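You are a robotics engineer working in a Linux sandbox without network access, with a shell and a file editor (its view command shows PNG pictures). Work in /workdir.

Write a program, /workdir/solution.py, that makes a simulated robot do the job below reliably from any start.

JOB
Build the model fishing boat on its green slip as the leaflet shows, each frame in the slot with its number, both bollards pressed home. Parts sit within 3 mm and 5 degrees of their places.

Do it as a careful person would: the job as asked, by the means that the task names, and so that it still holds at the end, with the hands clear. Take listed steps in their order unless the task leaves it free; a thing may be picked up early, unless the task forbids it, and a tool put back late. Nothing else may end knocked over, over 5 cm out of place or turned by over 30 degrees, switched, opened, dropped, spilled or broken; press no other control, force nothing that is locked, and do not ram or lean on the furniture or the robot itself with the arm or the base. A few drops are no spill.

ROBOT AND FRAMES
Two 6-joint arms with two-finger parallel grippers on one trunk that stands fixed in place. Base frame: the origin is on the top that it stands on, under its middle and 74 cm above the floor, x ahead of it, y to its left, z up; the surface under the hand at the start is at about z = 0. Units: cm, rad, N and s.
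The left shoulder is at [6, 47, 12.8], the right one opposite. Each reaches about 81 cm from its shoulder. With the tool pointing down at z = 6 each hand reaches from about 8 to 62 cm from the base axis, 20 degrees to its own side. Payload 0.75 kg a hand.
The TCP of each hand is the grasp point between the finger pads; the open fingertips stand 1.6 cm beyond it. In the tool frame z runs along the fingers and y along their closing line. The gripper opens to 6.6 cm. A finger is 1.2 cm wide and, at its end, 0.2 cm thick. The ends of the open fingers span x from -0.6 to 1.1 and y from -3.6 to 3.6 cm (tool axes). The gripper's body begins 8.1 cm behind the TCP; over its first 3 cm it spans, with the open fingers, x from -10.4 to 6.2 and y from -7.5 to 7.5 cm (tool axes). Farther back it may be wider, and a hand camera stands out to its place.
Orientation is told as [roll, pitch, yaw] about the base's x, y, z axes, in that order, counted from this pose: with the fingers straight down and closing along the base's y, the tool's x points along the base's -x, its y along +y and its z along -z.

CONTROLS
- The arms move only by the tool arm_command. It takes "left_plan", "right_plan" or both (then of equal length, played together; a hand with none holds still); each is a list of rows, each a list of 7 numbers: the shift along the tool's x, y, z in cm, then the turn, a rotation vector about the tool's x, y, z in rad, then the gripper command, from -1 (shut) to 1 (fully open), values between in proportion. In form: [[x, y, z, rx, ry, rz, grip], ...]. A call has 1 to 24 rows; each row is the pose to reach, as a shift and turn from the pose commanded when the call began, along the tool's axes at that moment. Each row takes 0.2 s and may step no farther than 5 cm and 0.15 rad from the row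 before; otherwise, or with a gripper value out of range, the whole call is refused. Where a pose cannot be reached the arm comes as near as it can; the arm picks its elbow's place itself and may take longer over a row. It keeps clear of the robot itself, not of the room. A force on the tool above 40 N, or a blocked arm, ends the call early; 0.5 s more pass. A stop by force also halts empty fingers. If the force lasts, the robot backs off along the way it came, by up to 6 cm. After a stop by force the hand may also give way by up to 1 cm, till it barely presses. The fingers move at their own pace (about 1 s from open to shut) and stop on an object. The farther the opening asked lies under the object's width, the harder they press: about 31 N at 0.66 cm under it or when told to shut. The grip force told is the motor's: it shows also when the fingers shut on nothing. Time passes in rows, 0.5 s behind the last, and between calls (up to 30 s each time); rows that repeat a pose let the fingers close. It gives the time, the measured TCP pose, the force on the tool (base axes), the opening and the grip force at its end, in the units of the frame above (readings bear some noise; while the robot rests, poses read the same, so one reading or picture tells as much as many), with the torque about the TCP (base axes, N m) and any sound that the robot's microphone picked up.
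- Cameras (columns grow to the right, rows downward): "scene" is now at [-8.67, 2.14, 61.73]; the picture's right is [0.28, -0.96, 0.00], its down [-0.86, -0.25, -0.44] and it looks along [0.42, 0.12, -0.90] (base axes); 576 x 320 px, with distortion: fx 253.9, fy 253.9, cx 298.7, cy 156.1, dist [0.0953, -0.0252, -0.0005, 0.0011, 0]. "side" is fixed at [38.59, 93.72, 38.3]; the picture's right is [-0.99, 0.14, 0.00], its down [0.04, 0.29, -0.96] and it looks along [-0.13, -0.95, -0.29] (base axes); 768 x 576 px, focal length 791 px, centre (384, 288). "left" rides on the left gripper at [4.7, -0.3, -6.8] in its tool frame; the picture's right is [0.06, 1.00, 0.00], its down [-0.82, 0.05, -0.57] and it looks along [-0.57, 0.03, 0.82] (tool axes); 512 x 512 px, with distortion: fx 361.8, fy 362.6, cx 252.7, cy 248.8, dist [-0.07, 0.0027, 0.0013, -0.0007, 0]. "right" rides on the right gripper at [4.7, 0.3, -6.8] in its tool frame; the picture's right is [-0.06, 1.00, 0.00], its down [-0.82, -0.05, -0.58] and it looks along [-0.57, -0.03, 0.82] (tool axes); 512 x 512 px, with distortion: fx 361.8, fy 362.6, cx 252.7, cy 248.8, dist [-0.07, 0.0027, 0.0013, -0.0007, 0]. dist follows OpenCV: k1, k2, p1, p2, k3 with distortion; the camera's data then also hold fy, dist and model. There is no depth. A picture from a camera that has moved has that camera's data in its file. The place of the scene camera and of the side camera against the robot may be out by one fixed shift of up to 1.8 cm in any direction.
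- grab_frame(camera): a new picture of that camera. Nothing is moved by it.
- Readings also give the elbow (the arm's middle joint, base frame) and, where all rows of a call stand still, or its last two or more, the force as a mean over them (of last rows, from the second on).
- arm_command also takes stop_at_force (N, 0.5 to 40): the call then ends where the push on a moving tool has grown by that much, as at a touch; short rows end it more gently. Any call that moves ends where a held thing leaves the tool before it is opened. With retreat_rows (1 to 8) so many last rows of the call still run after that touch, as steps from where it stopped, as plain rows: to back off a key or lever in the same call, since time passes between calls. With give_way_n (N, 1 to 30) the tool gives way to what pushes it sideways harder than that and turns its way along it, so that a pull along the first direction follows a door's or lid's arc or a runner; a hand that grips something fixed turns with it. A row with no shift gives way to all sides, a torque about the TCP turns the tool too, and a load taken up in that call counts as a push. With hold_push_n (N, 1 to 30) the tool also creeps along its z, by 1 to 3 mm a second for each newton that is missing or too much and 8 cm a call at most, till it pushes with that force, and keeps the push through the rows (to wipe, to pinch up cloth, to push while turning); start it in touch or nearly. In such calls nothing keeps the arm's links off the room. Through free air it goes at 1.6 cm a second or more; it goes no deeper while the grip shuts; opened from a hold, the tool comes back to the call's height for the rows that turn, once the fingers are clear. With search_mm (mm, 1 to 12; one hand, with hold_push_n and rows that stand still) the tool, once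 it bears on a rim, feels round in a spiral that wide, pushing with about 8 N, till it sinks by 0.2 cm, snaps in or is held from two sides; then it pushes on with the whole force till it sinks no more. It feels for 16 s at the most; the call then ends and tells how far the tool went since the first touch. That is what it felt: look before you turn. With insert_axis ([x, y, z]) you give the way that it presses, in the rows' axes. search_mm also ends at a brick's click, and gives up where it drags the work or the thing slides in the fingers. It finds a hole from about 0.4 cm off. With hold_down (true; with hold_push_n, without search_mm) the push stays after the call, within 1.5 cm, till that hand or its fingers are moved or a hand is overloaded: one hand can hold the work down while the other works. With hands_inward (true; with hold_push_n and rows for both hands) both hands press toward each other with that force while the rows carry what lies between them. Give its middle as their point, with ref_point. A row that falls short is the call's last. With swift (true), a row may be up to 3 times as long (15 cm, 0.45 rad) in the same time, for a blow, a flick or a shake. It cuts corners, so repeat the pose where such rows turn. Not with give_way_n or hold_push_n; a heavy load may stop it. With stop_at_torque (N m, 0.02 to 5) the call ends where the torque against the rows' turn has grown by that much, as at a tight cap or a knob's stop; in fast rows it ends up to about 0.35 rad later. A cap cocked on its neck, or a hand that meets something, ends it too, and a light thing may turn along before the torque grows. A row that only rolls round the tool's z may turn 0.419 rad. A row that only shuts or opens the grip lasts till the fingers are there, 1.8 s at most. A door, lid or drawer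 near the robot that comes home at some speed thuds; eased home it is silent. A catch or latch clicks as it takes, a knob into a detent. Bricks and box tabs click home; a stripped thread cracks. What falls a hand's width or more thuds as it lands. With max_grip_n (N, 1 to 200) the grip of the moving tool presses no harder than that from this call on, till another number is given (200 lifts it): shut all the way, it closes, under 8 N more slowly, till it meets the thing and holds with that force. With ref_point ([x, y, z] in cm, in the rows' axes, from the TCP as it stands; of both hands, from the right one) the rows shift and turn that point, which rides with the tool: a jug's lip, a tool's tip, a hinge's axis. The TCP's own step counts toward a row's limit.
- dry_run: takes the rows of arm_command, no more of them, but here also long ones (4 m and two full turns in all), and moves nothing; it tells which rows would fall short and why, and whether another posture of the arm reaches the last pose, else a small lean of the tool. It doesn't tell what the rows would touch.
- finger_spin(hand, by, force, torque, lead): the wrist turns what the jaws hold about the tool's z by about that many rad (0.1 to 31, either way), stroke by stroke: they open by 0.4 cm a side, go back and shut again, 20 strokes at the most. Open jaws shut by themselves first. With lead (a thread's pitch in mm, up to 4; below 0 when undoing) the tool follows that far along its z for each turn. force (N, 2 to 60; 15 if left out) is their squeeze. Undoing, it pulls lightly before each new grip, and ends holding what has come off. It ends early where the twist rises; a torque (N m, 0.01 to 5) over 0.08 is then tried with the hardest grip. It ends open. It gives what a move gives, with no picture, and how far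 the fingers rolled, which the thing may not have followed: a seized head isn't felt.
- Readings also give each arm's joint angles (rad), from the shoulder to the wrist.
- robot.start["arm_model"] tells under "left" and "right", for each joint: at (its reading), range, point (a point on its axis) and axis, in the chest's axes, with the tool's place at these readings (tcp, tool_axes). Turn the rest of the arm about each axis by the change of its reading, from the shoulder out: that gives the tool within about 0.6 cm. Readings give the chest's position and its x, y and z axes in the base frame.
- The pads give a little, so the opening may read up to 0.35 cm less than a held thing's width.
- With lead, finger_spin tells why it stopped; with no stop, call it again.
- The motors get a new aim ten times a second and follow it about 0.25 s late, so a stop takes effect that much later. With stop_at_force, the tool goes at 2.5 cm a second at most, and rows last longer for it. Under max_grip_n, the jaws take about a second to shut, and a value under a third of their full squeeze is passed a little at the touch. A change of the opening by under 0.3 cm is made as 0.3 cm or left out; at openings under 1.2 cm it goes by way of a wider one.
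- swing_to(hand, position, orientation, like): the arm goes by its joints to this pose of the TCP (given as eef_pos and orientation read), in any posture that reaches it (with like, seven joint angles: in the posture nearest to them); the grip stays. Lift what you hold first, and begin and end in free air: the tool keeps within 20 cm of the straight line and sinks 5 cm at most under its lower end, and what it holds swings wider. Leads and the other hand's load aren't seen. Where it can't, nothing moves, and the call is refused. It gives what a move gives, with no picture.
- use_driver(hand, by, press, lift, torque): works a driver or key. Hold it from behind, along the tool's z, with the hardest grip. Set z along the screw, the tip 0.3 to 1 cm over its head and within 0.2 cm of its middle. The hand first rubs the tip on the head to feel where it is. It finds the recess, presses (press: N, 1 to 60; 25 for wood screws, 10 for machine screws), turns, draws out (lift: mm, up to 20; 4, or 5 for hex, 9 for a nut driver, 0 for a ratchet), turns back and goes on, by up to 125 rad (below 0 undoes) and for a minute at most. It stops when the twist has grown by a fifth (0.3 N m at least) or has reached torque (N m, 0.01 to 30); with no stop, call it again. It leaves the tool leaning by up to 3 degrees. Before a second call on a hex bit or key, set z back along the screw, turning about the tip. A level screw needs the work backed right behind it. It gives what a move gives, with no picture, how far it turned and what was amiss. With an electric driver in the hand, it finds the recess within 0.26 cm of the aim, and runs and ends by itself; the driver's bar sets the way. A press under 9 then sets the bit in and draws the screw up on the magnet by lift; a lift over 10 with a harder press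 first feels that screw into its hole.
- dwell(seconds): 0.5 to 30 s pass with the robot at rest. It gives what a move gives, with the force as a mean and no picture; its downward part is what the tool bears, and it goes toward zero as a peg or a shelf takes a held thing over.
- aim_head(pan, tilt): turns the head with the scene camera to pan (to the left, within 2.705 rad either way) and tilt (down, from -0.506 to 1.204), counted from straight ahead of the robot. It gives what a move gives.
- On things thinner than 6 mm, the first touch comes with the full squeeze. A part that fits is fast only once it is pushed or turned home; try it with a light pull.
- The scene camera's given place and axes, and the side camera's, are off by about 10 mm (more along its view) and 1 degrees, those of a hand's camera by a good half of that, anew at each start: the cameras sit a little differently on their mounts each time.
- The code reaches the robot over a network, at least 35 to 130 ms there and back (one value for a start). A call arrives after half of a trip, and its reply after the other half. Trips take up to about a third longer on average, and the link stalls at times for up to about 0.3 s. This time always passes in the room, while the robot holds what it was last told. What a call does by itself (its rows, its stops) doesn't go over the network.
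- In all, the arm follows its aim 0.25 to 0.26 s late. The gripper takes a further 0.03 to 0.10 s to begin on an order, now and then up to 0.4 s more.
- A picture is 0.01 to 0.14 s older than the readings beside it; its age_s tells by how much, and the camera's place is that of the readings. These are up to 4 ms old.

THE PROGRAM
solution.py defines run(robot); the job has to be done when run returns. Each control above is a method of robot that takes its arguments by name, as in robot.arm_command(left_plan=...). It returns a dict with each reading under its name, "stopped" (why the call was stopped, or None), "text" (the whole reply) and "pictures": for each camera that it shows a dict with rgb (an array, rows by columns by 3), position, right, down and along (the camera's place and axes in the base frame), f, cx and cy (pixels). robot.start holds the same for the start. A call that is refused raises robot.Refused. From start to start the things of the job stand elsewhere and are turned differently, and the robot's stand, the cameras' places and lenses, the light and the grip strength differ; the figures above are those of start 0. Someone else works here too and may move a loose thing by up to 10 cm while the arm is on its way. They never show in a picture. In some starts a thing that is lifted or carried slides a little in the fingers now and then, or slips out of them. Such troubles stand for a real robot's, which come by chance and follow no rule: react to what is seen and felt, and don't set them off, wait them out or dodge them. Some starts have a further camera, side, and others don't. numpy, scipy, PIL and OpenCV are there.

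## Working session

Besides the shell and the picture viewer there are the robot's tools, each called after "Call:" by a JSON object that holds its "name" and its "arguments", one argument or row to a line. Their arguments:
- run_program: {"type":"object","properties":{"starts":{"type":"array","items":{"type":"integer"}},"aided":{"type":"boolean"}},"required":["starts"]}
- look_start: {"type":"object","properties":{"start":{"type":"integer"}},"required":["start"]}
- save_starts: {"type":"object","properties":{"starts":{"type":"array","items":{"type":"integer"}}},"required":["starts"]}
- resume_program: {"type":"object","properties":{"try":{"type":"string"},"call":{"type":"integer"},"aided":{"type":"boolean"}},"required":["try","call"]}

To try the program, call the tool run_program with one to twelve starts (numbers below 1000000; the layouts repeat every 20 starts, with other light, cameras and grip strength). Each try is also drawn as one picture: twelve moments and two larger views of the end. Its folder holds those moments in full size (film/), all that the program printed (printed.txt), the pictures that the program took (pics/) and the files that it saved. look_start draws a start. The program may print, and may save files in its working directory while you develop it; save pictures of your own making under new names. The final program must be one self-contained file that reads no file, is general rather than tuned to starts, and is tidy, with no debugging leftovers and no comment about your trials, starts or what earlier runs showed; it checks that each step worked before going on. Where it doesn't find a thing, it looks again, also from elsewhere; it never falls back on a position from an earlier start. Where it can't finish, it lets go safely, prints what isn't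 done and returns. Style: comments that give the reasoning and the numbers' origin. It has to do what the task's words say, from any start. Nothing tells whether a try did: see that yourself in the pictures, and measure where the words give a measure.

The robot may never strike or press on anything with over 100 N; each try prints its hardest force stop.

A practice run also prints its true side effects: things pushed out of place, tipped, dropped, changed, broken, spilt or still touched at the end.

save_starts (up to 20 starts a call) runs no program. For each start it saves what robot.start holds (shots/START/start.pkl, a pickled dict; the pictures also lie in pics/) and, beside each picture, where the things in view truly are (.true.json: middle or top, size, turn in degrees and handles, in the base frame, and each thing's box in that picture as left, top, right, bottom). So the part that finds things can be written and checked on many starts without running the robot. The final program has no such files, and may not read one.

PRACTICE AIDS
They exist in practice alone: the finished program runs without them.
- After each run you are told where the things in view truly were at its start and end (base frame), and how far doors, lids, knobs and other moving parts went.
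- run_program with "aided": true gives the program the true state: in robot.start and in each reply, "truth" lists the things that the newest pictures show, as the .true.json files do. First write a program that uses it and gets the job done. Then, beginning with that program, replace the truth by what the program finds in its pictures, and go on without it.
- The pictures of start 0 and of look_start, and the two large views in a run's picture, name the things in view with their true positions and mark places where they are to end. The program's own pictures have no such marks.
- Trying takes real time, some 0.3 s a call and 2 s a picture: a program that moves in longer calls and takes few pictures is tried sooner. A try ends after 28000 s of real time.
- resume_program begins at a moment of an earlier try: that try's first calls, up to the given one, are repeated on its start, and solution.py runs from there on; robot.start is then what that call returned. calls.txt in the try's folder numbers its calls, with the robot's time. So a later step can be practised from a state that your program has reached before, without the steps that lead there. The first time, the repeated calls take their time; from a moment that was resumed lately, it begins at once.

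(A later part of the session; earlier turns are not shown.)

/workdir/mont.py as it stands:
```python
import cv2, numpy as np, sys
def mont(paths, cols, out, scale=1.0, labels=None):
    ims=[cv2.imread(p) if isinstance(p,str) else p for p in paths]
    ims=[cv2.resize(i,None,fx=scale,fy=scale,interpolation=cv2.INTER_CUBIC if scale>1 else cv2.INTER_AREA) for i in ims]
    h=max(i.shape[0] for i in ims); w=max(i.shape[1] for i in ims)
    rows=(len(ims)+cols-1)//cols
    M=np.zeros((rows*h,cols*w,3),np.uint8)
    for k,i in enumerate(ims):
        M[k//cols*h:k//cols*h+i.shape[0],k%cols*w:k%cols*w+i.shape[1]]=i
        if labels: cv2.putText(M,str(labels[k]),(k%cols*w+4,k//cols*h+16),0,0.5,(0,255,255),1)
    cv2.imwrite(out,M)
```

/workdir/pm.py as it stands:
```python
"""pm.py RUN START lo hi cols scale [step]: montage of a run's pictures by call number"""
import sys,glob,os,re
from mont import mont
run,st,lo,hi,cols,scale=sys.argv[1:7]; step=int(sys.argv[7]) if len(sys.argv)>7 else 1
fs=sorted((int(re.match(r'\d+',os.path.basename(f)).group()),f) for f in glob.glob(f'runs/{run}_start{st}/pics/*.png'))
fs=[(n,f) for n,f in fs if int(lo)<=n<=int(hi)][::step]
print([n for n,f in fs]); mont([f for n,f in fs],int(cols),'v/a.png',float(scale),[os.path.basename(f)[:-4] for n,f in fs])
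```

```bash
cd /workdir && cat src/job.py
```

```text
from contextlib import suppress
from scout import *

# ---- The job ----

# From a part's middle to the farthest place where it meets its seat.
REACH = dict(keel=(0, 8.8, 0), frame=(0.5, 0, 0), stringer=(0, 8.8, 0), deck=(0, 16, 0), wheelhouse=(2, 2.6, 0),
             hatch=(1.6, 1.8, 0), roof=(2, 2.6, 0), funnel=(0, 0, 0), bollard=(0, 0, 0), mast=(0, 0, 0))
STEPS = (['keel'], [f'frame {n}' for n in SLOT_Y], ['stringer 1', 'stringer 2'], ['deck'], ['wheelhouse', 'hatch'],
         ['funnel', 'roof'], ['bollard 1', 'bollard 2'], ['tall mast', 'short mast'])       # as in the leaflet
ON_TOP = ('hatch', 'funnel', 'roof', 'bollard 1', 'bollard 2', 'tall mast', 'short mast')
PINS = ('bollard', 'mast')
PASSING, LAYING = 3.0, 9.0       # the costs of passing a part to the other hand, and of laying it down to take it anew


def ends(name):
    return np.outer((1, -1), REACH[kind(name)])


def whence(e):
    import traceback
    return [] if isinstance(e, Trouble) else ['BUG', ''.join(traceback.format_exception(e))]


def fmt(d):
    return '%s mm %s deg' % ((np.array(d[:3]) * 10).round(1), np.degrees(d[3:]).round(1))


class Builder(Scout):
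    """Takes the parts and fits them, one hand working and the other watching."""

    def __init__(self, robot):
        super().__init__(robot)
        self.taken = {}                      # each part's pose when it was picked up
        self.done, self.whim = [], 0

    @property
    def mishaps(self):
        """What may end a step. A picture in which nothing can be made out may do so by a numerical error."""
        return Trouble, self.robot.Refused, ArithmeticError, LookupError, ValueError, cv2.error

    def seat(self, name):
        """Where a part belongs, given where the part that carries it lies."""
        mate, place, _ = JOINTS[name]
        return self.belief.pose(mate) @ pose(place)

    def misfit(self, name):
        """How far a part is from its seat: the shift (cm) where it meets it, and its turn (degrees)."""
        offs = inv(self.seat(name)) @ self.belief.pose(name) @ turns(name)
        turn = np.linalg.norm(rotvec(offs), axis=1)
        off = offs[turn.argmin()]
        turn = np.arccos(min(off[2, 2], 1)) if is_round(name) else turn.min()
        shifts = apply(off, ends(name)) - ends(name)
        # A part cannot lie below its seat, so that is mostly an error of sight.
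        shifts[:, 2] = np.maximum(shifts[:, 2], 0.4 * shifts[:, 2])
        return np.linalg.norm(shifts, axis=1).max(), np.degrees(turn)

    def seated(self, name):
        """Whether a part is in its seat. The job allows 0.3 cm and 5 degrees, and sight may be 0.1 cm off.

        Nothing holds a stringer lengthwise, so it gets less; a bollard stands 0.13 cm proud till it is pressed."""
        if self.belief.holder.get(name, 'left') in HANDS:
            return False
        limits = dict(stringer=(0.17, 4), bollard=(0.3, 8)).get(kind(name), (0.2, 4))
        return all(np.less(self.misfit(name), limits))

    def fasten(self, name):
        """From now on a seated part is taken to be at its very place, but for the play of its joint (0.2 mm)."""
        b = self.belief
        mate, place, _ = JOINTS[name]
        now = inv(b.pose(mate)) @ b.pose(name)
        T = pose(place) @ min(turns(name), key=lambda turn: np.linalg.norm(rotvec(inv(turn) @ now)))
        if kind(name) == 'stringer':
            T[1, 3] = now[1, 3]
        b.fasten(name, mate, T, 0.015 if name in ('keel', 'deck', 'wheelhouse') else 0.003, 0.0007)
        b.jog(0.1 if name == 'keel' else 0.02)

    # Choosing hands and grasps

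    def rise(self, name):
        """How far a part must go straight up to be clear of its seat."""
        return EZ * (JOINTS[name][2][0] + 1.6)

    def lift(self, name):
        """How far a part must go straight up to be clear of what it lies in; a rack is at most 1.8 cm deep."""
        return EZ * max(3.5, self.rise(name)[2] * (self.misfit(name)[0] < 4))

    def costs(self, hand, name, places, G, widths, rise, least=0.1):
        """For each of these places of a part and each of these grasps, the cost of taking or leaving it so.

        After a mishap, chance is added, so that the next try differs."""
        tools = (np.array(places)[:, None] @ G).reshape(-1, 4, 4)
        cost = ease(self.belief, self.room(hand, [name], []), tools, np.tile(widths, len(places)), rise, least)
        return cost.reshape(len(places), len(G)) + self.belief.rng.uniform(0, self.whim, len(G))

    def seat_costs(self, hand, name, G, widths):
        """The cost of putting a part in its seat with each grasp, for each way round."""
        return self.costs(hand, name, self.seat(name) @ turns(name), G, widths, self.rise(name))

    def put_costs(self, name):
        """For each hand, the cost of putting a part in its seat with each of its grasps."""
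        G, widths, _ = grasps(name)
        # For a round part, the grasps that differ only by a turn about its axis cost the same.
        kinds, back = np.unique(twins(name) if is_round(name) else np.arange(len(G)), return_inverse=True)
        return {hand: self.seat_costs(hand, name, G[kinds], widths[kinds]).min(0)[back] for hand in HANDS}

    def passing(self, name, put, giver, width, least):
        """The cost of each grasp for a hand that takes a part from the other's grasp and puts it in its seat."""
        G, widths, extra = grasps(name)
        # A bollard has no room for two hands.
        cost = put + extra + (np.inf if kind(name) == 'bollard' else PASSING)
        k = np.isfinite(cost)
        cost[k] += crowding(giver, width, G[k], widths[k], least)
        return cost

    def plan(self, name):
        """The hand and grasp with which a part is best taken from where it lies."""
        G, widths, extra = grasps(name)
        put, place = self.put_costs(name), self.belief.pose(name)
        # A part that is hemmed in is taken with the fingers barely open; if need be, they brush what it lies against.
        for narrower, least in ((0, 0.1), (0.7, 0.1), (0.7, -0.12)):
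            take = {hand: self.costs(hand, name, [place], G, widths - narrower, self.lift(name), least)[0] + extra
                    for hand in HANDS}
            if np.isfinite(list(take.values())).any():
                break
        laying = LAYING * (2 - layable(name, np.isfinite(np.minimum(*put.values()))))
        totals = {hand: take[hand] + np.minimum(put[hand], laying) for hand in HANDS}
        if min(total.min() for total in totals.values()) > 6:
            for hand in HANDS:
                for k in np.argsort(take[hand])[:min(np.isfinite(take[hand]).sum(), 30)]:
                    # The grasp will turn out some millimetres off, so more room is asked for than is needed then.
                    onward = self.passing(name, put[other(hand)], G[k], widths[k], 1.0).min()
                    totals[hand][k] = min(totals[hand][k], take[hand][k] + onward)
        hand = min(totals, key=lambda hand: totals[hand].min())
        k = totals[hand].argmin()
        if not np.isfinite(totals[hand][k]):
            raise Trouble('neither hand can get at it')
        debug('plan', name, hand, totals[hand][k].round(2), 'put', put[hand][k].round(2), apply(G[k], TIP).round(1), G[k][:3, 2].round(2), G[k][:3, 0].round(2))
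        return hand, G[k], widths[k]

    # Taking

    def expect(self, hand, name):
        support = self.look(hand)
        if belied(support, name):
            raise Trouble('it is not where it was')
        share, count = support.get('boat', (1, 0))
        if share < 0.25 and count > 150:
            raise Trouble('the boat is not where it was')

    def take(self, hand, name, G, width):
        b, arm = self.belief, self.arms[hand]
        giver = b.holder[name] if b.holder[name] in HANDS else None
        tools = np.array([b.pose(name) @ G @ pose((0, 0, z)) for z in (-3, -1.5, 0)])
        room, lift = self.room(hand, [name], None if giver else []), self.lift(name)
        # The fingers open as wide as they can without coming nearer to other things than to the part.
        spares = np.array([2.6, 1.9, SPARE, 0.8, 0.5])
        gaps = np.array([min(room.clearance(b.solve(hand, tools), width + spare).min(), spare / 3, 0.4)
                         for spare in spares])
        opening = min(width + spares[np.argmax(gaps > gaps.max() - 0.05)], WIDEST)
        if not giver:
            self.rest(other(hand))
        arm.jaws(opening)
        self.travel(hand, b.solve(hand, tools[0]))
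        self.expect(hand, name)
        arm.slide(b.pose(name) @ G @ pose((0, 0, -1.2)))
        self.expect(hand, name)
        arm.correct(b.pose(name) @ G @ pose((0, 0, -1.2)))
        arm.slide(b.pose(name) @ G)
        arm.correct(b.pose(name) @ G)
        debug('at grasp', fmt(difference(b.pose(name) @ G, b.tool(hand))))
        before, self.taken[name] = b.holder[name], b.pose(name)
        b.hand_over(name, hand)
        arm.shut(25)
        debug('width', b.width[hand], arm.reply[hand + '_finger_force'])
        # The hatch is only 0.4 cm longer than wide, so it may turn out to lie a quarter turn from how it looked.
        if name == 'hatch' and 0.2 < abs(b.width[hand] + 0.1 - width) < 0.6:
            b.value[name] = b.value[name] @ QUARTER
            b.slip(name, 0.2)
        # The pads give, so the opening reads up to 0.35 cm less than the part's width.
        elif not max(width - 0.45, 0.2) < b.width[hand] < width + 0.25:
            b.hand_over(name, before)
            arm.jaws(opening)
            raise Trouble('the fingers did not shut on it')
        # The fingers bring the part to their middle.
        b.loosen(name, (0.05, 0.15, 0.05), (0.03, 0.02, 0.03), b.tool(hand) @ pose(TIP))
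        if giver:
            self.arms[giver].jaws(b.width[giver] + SPARE)
            self.arms[giver].slide(b.tool(giver) @ pose((0, 0, -4)), 1.0)
        else:
            arm.slide(pose(lift) @ b.tool(hand), 0.8)
        self.expect(hand, name)
        debug('in hand', fmt(difference(G, inv(b.value[name]))))

    def offer(self, hand, name, G):
        """Holds a part where the other hand can take it by the grasp G, if there is such a place."""
        b, rng = self.belief, self.belief.rng
        n = 6000
        places = np.tile(np.eye(4), (n, 1, 1))
        places[:, :3, :3] = Rot.random(n, random_state=rng).as_matrix()
        places[:, :3, 3] = rng.uniform((-3, -14, 18), (14, 14, 26), (n, 3))
        tools = {hand: places @ inv(b.value[name]), other(hand): places @ G}
        q = {h: b.solve(h, tools[h]) for h in HANDS}
        back = b.solve(other(hand), tools[other(hand)] @ BACK)
        cost = sum(0.3 / slack(x).clip(1e-3) + 0.15 * (x[:, 3] ** 2 + 0.3 * x[:, 5] ** 2) for x in (*q.values(), back))
        for k in np.argsort(cost)[:20]:
            mine = self.room(hand, partner=[]).clearance(q[hand][k:k + 1], b.width[hand], self.load(hand), 3)
            theirs = self.room(other(hand), [name], [q[hand][k]]).clearance(np.array([q[other(hand)][k], back[k]]), 2.0)
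            if cost[k] < 15 and mine.min() > 2.9 and theirs.min() > 0.5:
                self.rest(other(hand))
                self.travel(hand, q[hand][k])
                return True
        return False

    def pass_on(self, hand, name):
        """Passes a part to the other hand, if that can then put it in its seat."""
        b, taker = self.belief, other(hand)
        G, widths, _ = grasps(name)
        cost = self.passing(name, self.put_costs(name)[taker], inv(b.value[name]), b.width[hand], 0.7)
        for k in np.argsort(cost)[:4]:
            if cost[k] < 12 and self.offer(hand, name, G[k]):
                debug('pass', name, cost[k].round(2))
                self.take(taker, name, G[k], widths[k])
                return True
        return False

    def lay_down(self, hand):
        """Lays a held part on free ground, if possible so that a hand can take it from there to its seat."""
        b, arm, rng, n = self.belief, self.arms[hand], self.belief.rng, 4000
        name = b.held(hand)
        mesh, grip = MESHES[name], inv(b.value[name])
        # The last way to lay it is as it hangs from the fingers, though it may then fall over.
        ways = np.array([rest @ turn for rest in resting(name) for turn in turns(name)]
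                        + [grounded(mesh, -grip[:3, 2])])
        from_above = np.flatnonzero((ways @ grip)[:, 2, 2] < -0.6)
        sides = from_above // len(turns(name))
        chance = 1 / np.bincount(sides)[sides]
        way = rng.choice(from_above, n, p=chance / chance.sum())
        places = np.tile(np.eye(4), (n, 1, 1))
        places[:, :3, :3] = Rot.from_rotvec(rng.uniform(-np.pi, np.pi, (n, 1)) * EZ).as_matrix()
        places[:, :2, 3] = rng.uniform((-14, -30), (20, 30), (n, 2))
        places[:, 2, 3] = floor(places[:, :2, 3])
        places = places @ ways[way]
        points = apply(places, cloud(mesh, max(COARSE, mesh.radius / 6)))
        room = self.room(hand, partner=[])
        free = np.ptp(floor(points[..., :2]), axis=1) == 0
        free &= room.coarse.query(points + 2 * EZ, distance_upper_bound=2)[0].min(1) > 1.9
        free &= room.coarse.query(places[:, :3, 3] + 4 * EZ, distance_upper_bound=4)[0] > 3.5
        places, side = places[free][:400], way[free][:400] // len(turns(name))
        # Where the fingertips would meet the ground first, the part is let go a little above it.
        drops = np.array([0.05, 0.2, 0.4, 0.8])
        costs = np.array([self.costs(hand, name, pose((drop + 0.1) * EZ) @ places, grip[None],
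                                     np.array([b.width[hand]]), 3.5 * EZ)[:, 0] + 8 * drop for drop in drops])
        cost = costs.min(0) + 5 * (side == sides.max())
        # The best places for each side that it may lie on are compared by how the part can be taken from there.
        order = np.argsort(cost)[:np.isfinite(cost).sum()]
        best = np.concatenate([order[side[order] == k][:40] for k in range(sides.max() + 1)])
        if not len(best):
            raise Trouble('there is no place to lay it down')
        G, widths, extra = grasps(name)
        onward = np.full(len(best), LAYING)
        for taker, put in self.put_costs(name).items():
            k = np.isfinite(put)
            if k.any():
                take = self.costs(taker, name, places[best], G[k], widths[k], 3.5 * EZ)
                onward = np.minimum(onward, (take + (put + extra)[k]).min(1))
        k = best[(cost[best] + onward).argmin()]
        place, drop = places[k], drops[costs[:, k].argmin()]
        debug('lay', name, place[:3, 3].round(1), place[2, :3].round(2), (cost[best] + onward).min().round(2), drop)
        self.rest(other(hand))
        self.travel(hand, b.solve(hand, pose(3.5 * EZ) @ place @ grip))
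        for height in (1.2, drop):
            self.look(hand)
            arm.slide(pose(height * EZ) @ place @ inv(b.value[name]), 0.5)
        self.release(hand, name, 'board')

    # Putting

    def best_seat(self, hand, name):
        """The turn of its seat in which a held part is best put down, or None if this grasp cannot do it."""
< truncated lines 281-309 >
... = later.foresee(self.lens[holder], holder, b.angles(holder))
            point = apply(b.pose(name), (0, 0, -0.8 * (holder in HANDS)))
            self.travel(eye, self.viewpoint(eye, point, lambda seen: self.sway(name, seen), later, *where, way))
            self.expect(eye, name)
            debug('  sway %.2f' % (10 * self.sway(name, b)))
            if self.sway(name, b) < 0.05:
                break

    def put(self, hand, name, turn):
        """Lowers a held part into its seat, rim by rim, under the eye of the other hand."""
        b, arm, eye = self.belief, self.arms[hand], other(hand)
        mate, _, rims = JOINTS[name]
        long, pin = max(REACH[kind(name)]) > 5, kind(name) in PINS
        near = 0.07 if long else 0.04 if pin else 0.05

        def place(height):
            return self.seat(name) @ turn @ pose((0, 0, height))

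        def tool(height):
            return place(height) @ inv(b.value[name])

        def off(T):
            """How far the ends of the part are beside those of the pose T, and how high above them."""
            d = apply(inv(T) @ b.pose(name), ends(name)) - ends(name)
            debug('      off', (d * 10).round(1).tolist(), arm.reply[hand + '_contact_force'], 'grip', fmt(difference(inv(grip), inv(b.value[name]))))
            return np.linalg.norm(d[:, :2], axis=1).max(), d[:, 2].max()

        def look(*cameras):
            for camera in cameras:
                self.expect(camera, name)

        def level():
            """How high the part is after a touch, which may have moved it in the fingers and the boat too."""
            b.loosen(name, 0.03, (0.01, 0.03 if pin else 0.01, 0.01), b.tool(hand) @ pose(TIP))
            b.jog(0.03)
            look(*(hand, eye) if pin else (eye,))
            aside, height = off(place(0))
            # A part that has sunk beside its seat counts as held up.
            return height if aside < 0.6 else max(height, rims[0])

        def sink(height):
            """Lowers the part to this height, or presses with about 1 N for each missing mm; tells where it has got."""
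            depth = apply(inv(place(height)), b.pose(name)[:3, 3])[2]
            debug('      sink', round(depth, 2))
            if depth > (0.7 if long else 1.1):
                arm.slide(tool(height), 0.3, False)
            else:
                arm.lower(b.pose(name)[:3, 3], max(depth, 0.1))
            return level()

        def hover(rim, aside):
            """The pose from which the shoulder alone takes the part squarely over the rim."""
            goal = aside @ place(rim - 0.1)
            return arm.arc(goal[:3, 3], 0.45) @ goal

        def enter(rim, aside):
            arm.slide(hover(rim, aside) @ inv(b.value[name]), 0.3)
            for _ in range(3):
                arm.align(apply(b.value[name], ends(name)), apply(hover(rim, aside), ends(name)), near)
                look(hand, eye)
                if off(hover(rim, aside))[0] < 1.5 * near:
                    break
            arm.take_up(b.pose(name)[:3, 3])
            height = sink(rim - 0.45)
            # The lead-ins are 0.2 cm deep. A part that has got into them is worth a little more force.
            if rim - 0.3 < height < rim - 0.1:
                height = sink(rim - 0.6)
            return height

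        way = b.solve(hand, np.array([tool(rims[0] + 4.5), tool(rims[0] + 1.6), tool(0), tool(0) @ BACK]))
        way = way[int(slack(way[0]) < 0.1 or np.abs(way[0] - way[1]).max() > 0.5):]
        self.make_way(eye, name, way)
        self.travel(hand, way[0])
        self.expect(hand, name)
        grip = b.value[name]
        arm.slide(tool(rims[0] + 1.6))
        self.watch(eye, name, way[-3:])
        height = np.inf
        for rim in rims:
            # If it is held up where it should fit, it is tried 0.7 mm to each side.
            for tries, aside in enumerate((np.zeros(3), np.zeros(3), EX, -EX, EY, -EY)):
                if height > rim - 0.3:
                    height = enter(rim, pose(0.07 * aside))
                # Feeling round takes 8 N: the long deck would turn in the fingers, a pin slide off its small socket.
                if height > rim - 0.3 and name != 'deck' and not pin:
                    arm.feel()
                    b.jog(0.1)
                    height = level()
                if height <= rim - 0.3:
                    break
                arm.slide(pose(1.4 * EZ) @ b.tool(hand), 0.3, False)
                # The view may be what misleads, so a new one is taken now and then.
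                if tries % 2 == 0:
                    self.watch(eye, name, way[-3:])
                look(hand, eye)
                if np.linalg.norm(rotvec(inv(grip) @ b.value[name])[:2 if is_round(name) else 3]) > 0.12:
                    raise Trouble('it has turned in the fingers')
            else:
                raise Trouble('it does not go in')
        for depth in (0.1,) if kind(name) == 'bollard' else (0.3, 0.7):
            height = sink(-depth)
            if height < 0.25:
                break
        # Lifting a part that is deep in its seat might lift the boat too. Once let go, it drops the rest of the way.
        if height > max(0.25, rims[-1] - 0.6):
            raise Trouble('it does not go down')
        self.release(hand, name, mate)
        self.look(eye)
        self.look(hand)
        debug('seated', name, fmt(difference(self.seat(name) @ turn, b.pose(name))), b.doubt(name, mate).round(3))

    def release(self, hand, name, holder):
        b, arm = self.belief, self.arms[hand]
        # The arm first stops pushing, or it would spring forward as the fingers open.
        arm.slide(b.tool(hand), learn=False)
        b.hand_over(name, holder)
        arm.jaws(min(b.width[hand] + SPARE, WIDEST))
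        b.loosen(name, 0.05, 0.015)
        arm.slide(b.tool(hand) @ BACK, 1.0)

    def press(self, name):
        """Presses a bollard home with the shut fingertips; the other hand guides them, and sees whether it has sunk."""
        b = self.belief
        head = MESHES[name].V[:, 2].max() * EZ
        G = np.array([pose(head - R @ TIP, R) for R in (axes(-EZ, rot(EZ * angle) @ EY) for angle in AROUND)])
        costs = np.array([self.costs(hand, name, [self.seat(name)], G, np.zeros(len(G)), 3 * EZ)[0] for hand in HANDS])
        if not np.isfinite(costs.min()):
            raise Trouble('neither hand can press it')
        which, k = np.unravel_index(costs.argmin(), costs.shape)
        hand, eye, arm = HANDS[which], HANDS[1 - which], self.arms[HANDS[which]]

        def tool(height):
            return self.seat(name) @ pose(height * EZ) @ G[k]

        way = b.solve(hand, np.array([tool(3), tool(0)]))
        self.make_way(eye, name, way)
        arm.jaws(0)
        self.travel(hand, way[0])
        self.expect(hand, name)
        self.watch(eye, name, way)
        arm.slide(tool(0.6), 0.3)
        for _ in range(2):
            self.look(eye)
            arm.align(TIP[None], apply(self.seat(name), [head + 0.5 * EZ]), 0.07)
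        top = apply(b.pose(name), head)
        arm.lower(top, apply(b.tool(hand), TIP)[2] - top[2])
        # A push fit takes up to 25 N, friction hides some more, and the arm stops at 40 N.
        for _ in range(10):
            arm.push(top, 4)
            force = arm.reply[hand + '_contact_force']
            debug('      press', force, 'tip', ((apply(b.tool(hand), TIP) - top) * 10).round(1))
            if np.linalg.norm(apply(b.tool(hand), TIP) - top) > 1.0:
                raise Trouble('the fingertips have slid off it')
            if force[2] > 29 or np.linalg.norm(force) > 33:
                break
        arm.slide(tool(3), 0.5, False)
        b.loosen(name, (0.01, 0.01, 0.08), 0.01)
        b.jog(0.1)
        for camera in (eye, hand, eye):
            self.expect(camera, name)
        debug('      pressed', fmt(difference(self.seat(name), b.pose(name))))
        if apply(inv(self.seat(name)) @ b.pose(name), head / 2)[2] - head[2] / 2 > 0.08:
            raise Trouble('it does not go home')

    def fit(self, name):
        """Brings a part to its seat from wherever it is, in as many grasps as that takes."""
        b = self.belief
        for _ in range(8):
            if name not in b.holder:
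                raise Trouble('it is nowhere to be seen')
            if self.seated(name):
                if kind(name) == 'bollard':
                    self.press(name)
                return self.fasten(name)
            hand = b.holder[name] if b.holder[name] in HANDS else None
            turn = hand and self.best_seat(hand, name)
            if turn is not None:
                self.put(hand, name, turn)
            elif not hand:
                taker, G, width = self.plan(name)
                self.take(taker, name, G, width)
            elif not self.pass_on(hand, name):
                self.lay_down(hand)
                self.check(name)
        raise Trouble('no grasp leads to its place')

    # When things go wrong

    def back_off(self, hand):
        """Takes a hand out of a tight place: an empty one the way that it came in, a loaded one straight up."""
        b, arm = self.belief, self.arms[hand]
        name = b.held(hand)
        if not name and arm.grip == -1 and b.width[hand] > SHUT:
            arm.jaws(min(b.width[hand] + SPARE, WIDEST))
        if self.room(hand).clearance(b.angles(hand)[None], b.width[hand], self.load(hand), 1.5)[0] < 1.4:
            tool = b.tool(hand)
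            for T in [pose(self.lift(name)) @ tool] if name else [tool @ BACK, pose(3 * EZ) @ tool]:
                with suppress(Trouble):
                    return arm.slide(T, 0.6, False)

    def withdraw(self):
        """Brings both arms to rest, the empty ones first, and makes sure of what they were last told."""
        b = self.belief
        hands = sorted(HANDS, key=lambda hand: bool(b.held(hand)))
        for hand in hands:
            self.back_off(hand)
        for hand in hands + hands:
            with suppress(Trouble):
                self.rest(hand)
        for hand in hands:
            self.rest(hand)
            self.arms[hand].swing(REST)

    def check_grip(self, hand, name):
        """Finds out how a part lies in the fingers. If the hand's camera cannot tell, the part is laid down."""
        b = self.belief
        for scale in (0.3, 1.0, 2.0):
            before = b.copy()
            b.slip(name, scale)
            support = self.look(hand)
            pinch = np.linalg.norm(apply(b.value[name], cloud(MESHES[name], FINE)) - TIP, axis=1).min()
            if not belied(support, name) and pinch < b.width[hand] / 2 + 0.5:
                return
            b.become(before)
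        self.lay_down(hand)
        self.check(name)

    def recover(self, name):
        """After a step has failed: gets the arms into free air and finds out where the part is."""
        b = self.belief
        for arm in self.arms.values():
            arm.check_load()
        self.withdraw()
        self.check_boat()
        hand = b.holder.get(name)
        if hand in HANDS:
            self.check_grip(hand, name)
        elif hand:
            self.check(name)
        elif name in b.last:
            # It may have dropped back to where it was taken from, or into its seat.
            self.hunt(name, b.last[name], self.taken.get(name, b.last[name]), self.seat(name))
        else:
            self.seek([name], BEYOND_BOW, 17)

    def persist(self, name, attempts):
        """Fits a part, and tries again after each mishap; tells whether it is in its place."""
        for attempt in range(attempts):
            self.whim = 0.5 * attempt
            try:
                if attempt:
                    self.recover(name)
                    if name not in self.belief.holder:
                        break
                self.fit(name)
                return True
            except self.mishaps as trouble:
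                debug(*whence(trouble))
                print(f'{name}: {trouble}')
        self.stand_down()
        return False

    def insist(self, step):
        """Carries out a step of looking about, starting over from rest if an arm is stopped on its way."""
        for _ in range(4):
            try:
                return step()
            except self.mishaps as trouble:
                debug(*whence(trouble))
                print(f'Looking about: {trouble}')
                with suppress(*self.mishaps):
                    self.withdraw()
        raise Trouble('the hands cannot look about')

    def review(self):
        """Looks the finished boat over, in case a later move has disturbed one of the parts on top."""
        b, doubtful = self.belief, set()
        placed = [name for name in ON_TOP if name in self.done]
        b.fast -= set(placed)
        for name in placed:
            b.loosen(name, 0.05, 0.015)
        for name in ('bollard 1', 'hatch', 'roof', 'bollard 2'):
            b.jog(0.05)
            support = self.inspect(name if name in placed else 'deck', distances=(20, 30), dips=(20, 60))
            doubtful |= {part for part in placed if belied(support, part)}
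        for name in doubtful:
            self.check(name)
        debug('review', doubtful, {name: np.round(self.misfit(name), 2).tolist() for name in placed if name in b.holder})
        self.done = [name for name in self.done if name not in placed or self.seated(name)]

    def build(self):
        for task in (self.find_board, self.calibrate, self.survey):
            self.insist(task)
        for _ in range(3):
            for step in STEPS:
                # A part that fails gets a second turn after the others of its step, which may have been in its way.
                for attempts in (5, 9):
                    for name in step:
                        if name not in self.done and self.persist(name, attempts):
                            self.done.append(name)
                # Nothing can be built on a part that is missing.
                if set(step) - {*self.done, *ON_TOP}:
                    break
            else:
                self.insist(self.review)
                if len(self.done) == len(JOINTS):
                    return

    def stand_down(self):
        """Lays down whatever is still held, and takes both hands clear."""
        for hand in HANDS:
            with suppress(*self.mishaps):
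                if self.belief.held(hand):
                    self.withdraw()
                    self.lay_down(hand)
        for _ in range(2):
            with suppress(*self.mishaps):
                return self.withdraw()


def run(robot):
    builder = Builder(robot)
    try:
        builder.build()
    except builder.mishaps as trouble:
        print(f'Cannot go on: {trouble}')
    builder.stand_down()
    left = [name for name in JOINTS if name not in builder.done]
    print('Not done: ' + ', '.join(left) if left else 'The boat is built.')
```

View /workdir/runs/044_start162/film.png

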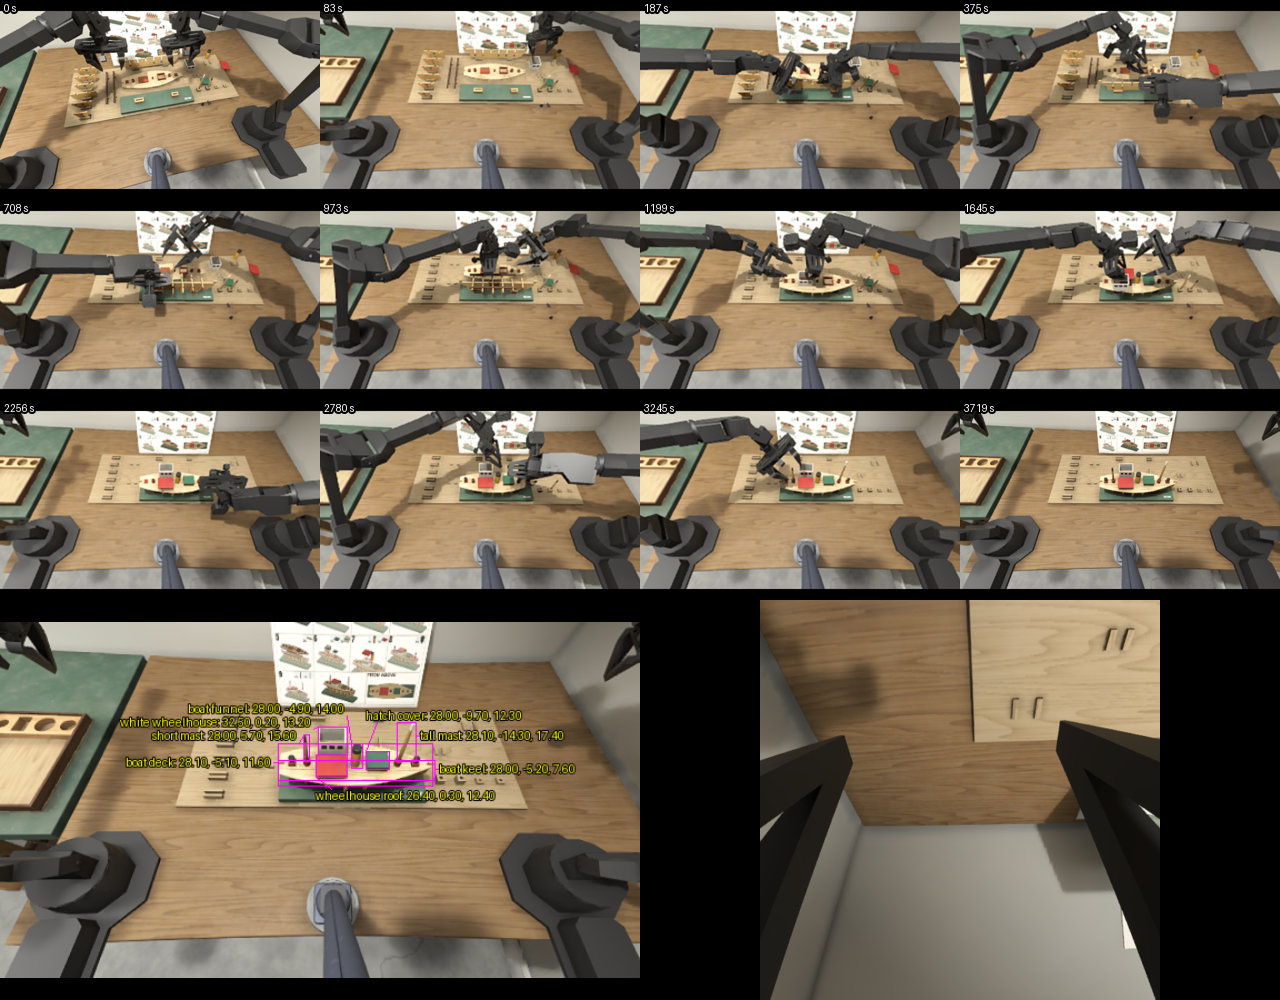

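```bash
cd /workdir && python pm.py 044 162 800 945 8 .3
```

```text
[800, 805, 806, 817, 818, 822, 824, 826, 830, 831, 837, 839, 845, 848, 852, 854, 859, 860, 865, 867, 869, 873, 874, 878, 880, 887, 900, 902, 904, 906, 908, 910, 912, 916, 918, 931, 933, 935, 937, 939, 942, 945]
```

View /workdir/v/a.png

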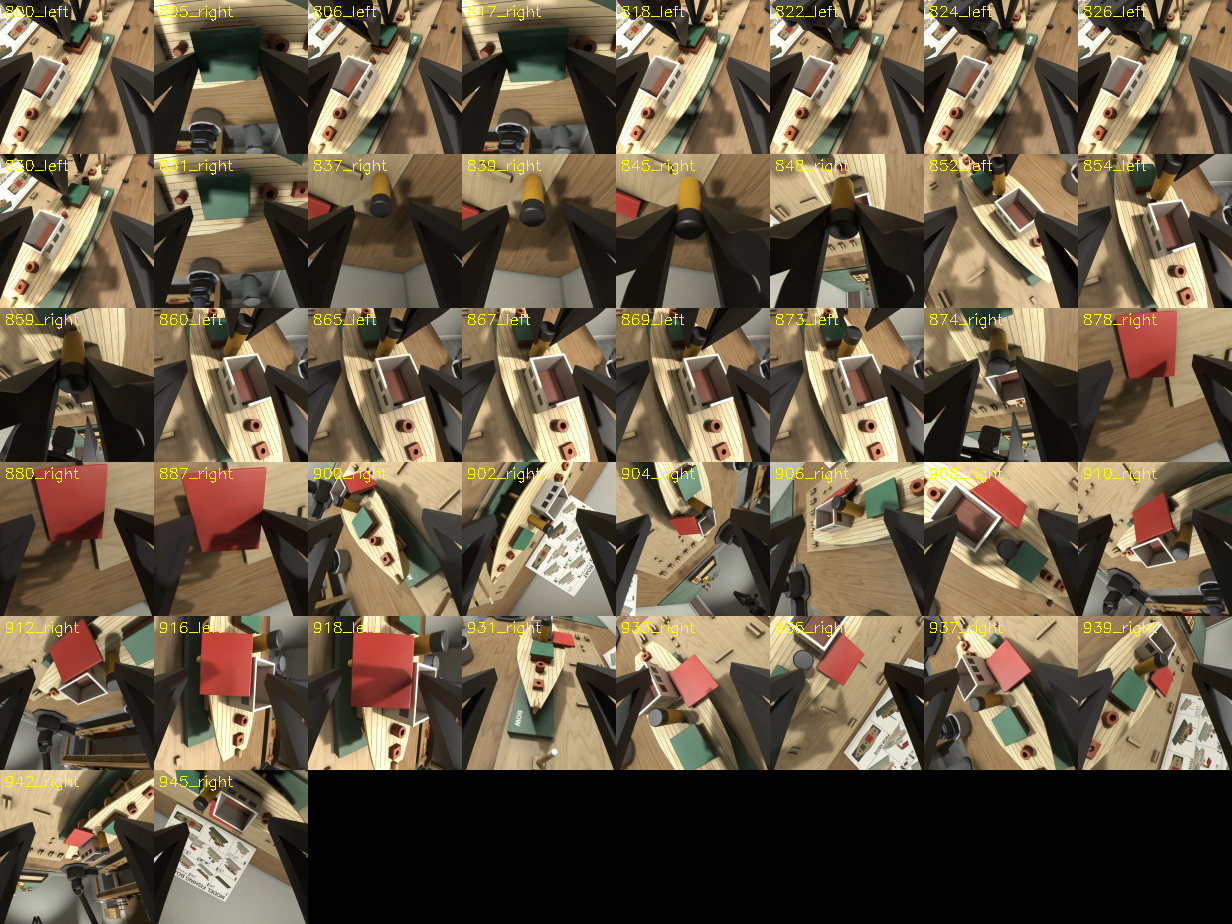

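```bash
cd /workdir && python pm.py 044 162 886 1080 8 .3
```

```text
[887, 900, 902, 904, 906, 908, 910, 912, 916, 918, 931, 933, 935, 937, 939, 942, 945, 947, 949, 951, 954, 956, 965, 967, 970, 978, 987, 988, 991, 994, 1001, 1010, 1011, 1015, 1018, 1020, 1036, 1045, 1047, 1057, 1059, 1065, 1068, 1071, 1073, 1075, 1078, 1079]
```

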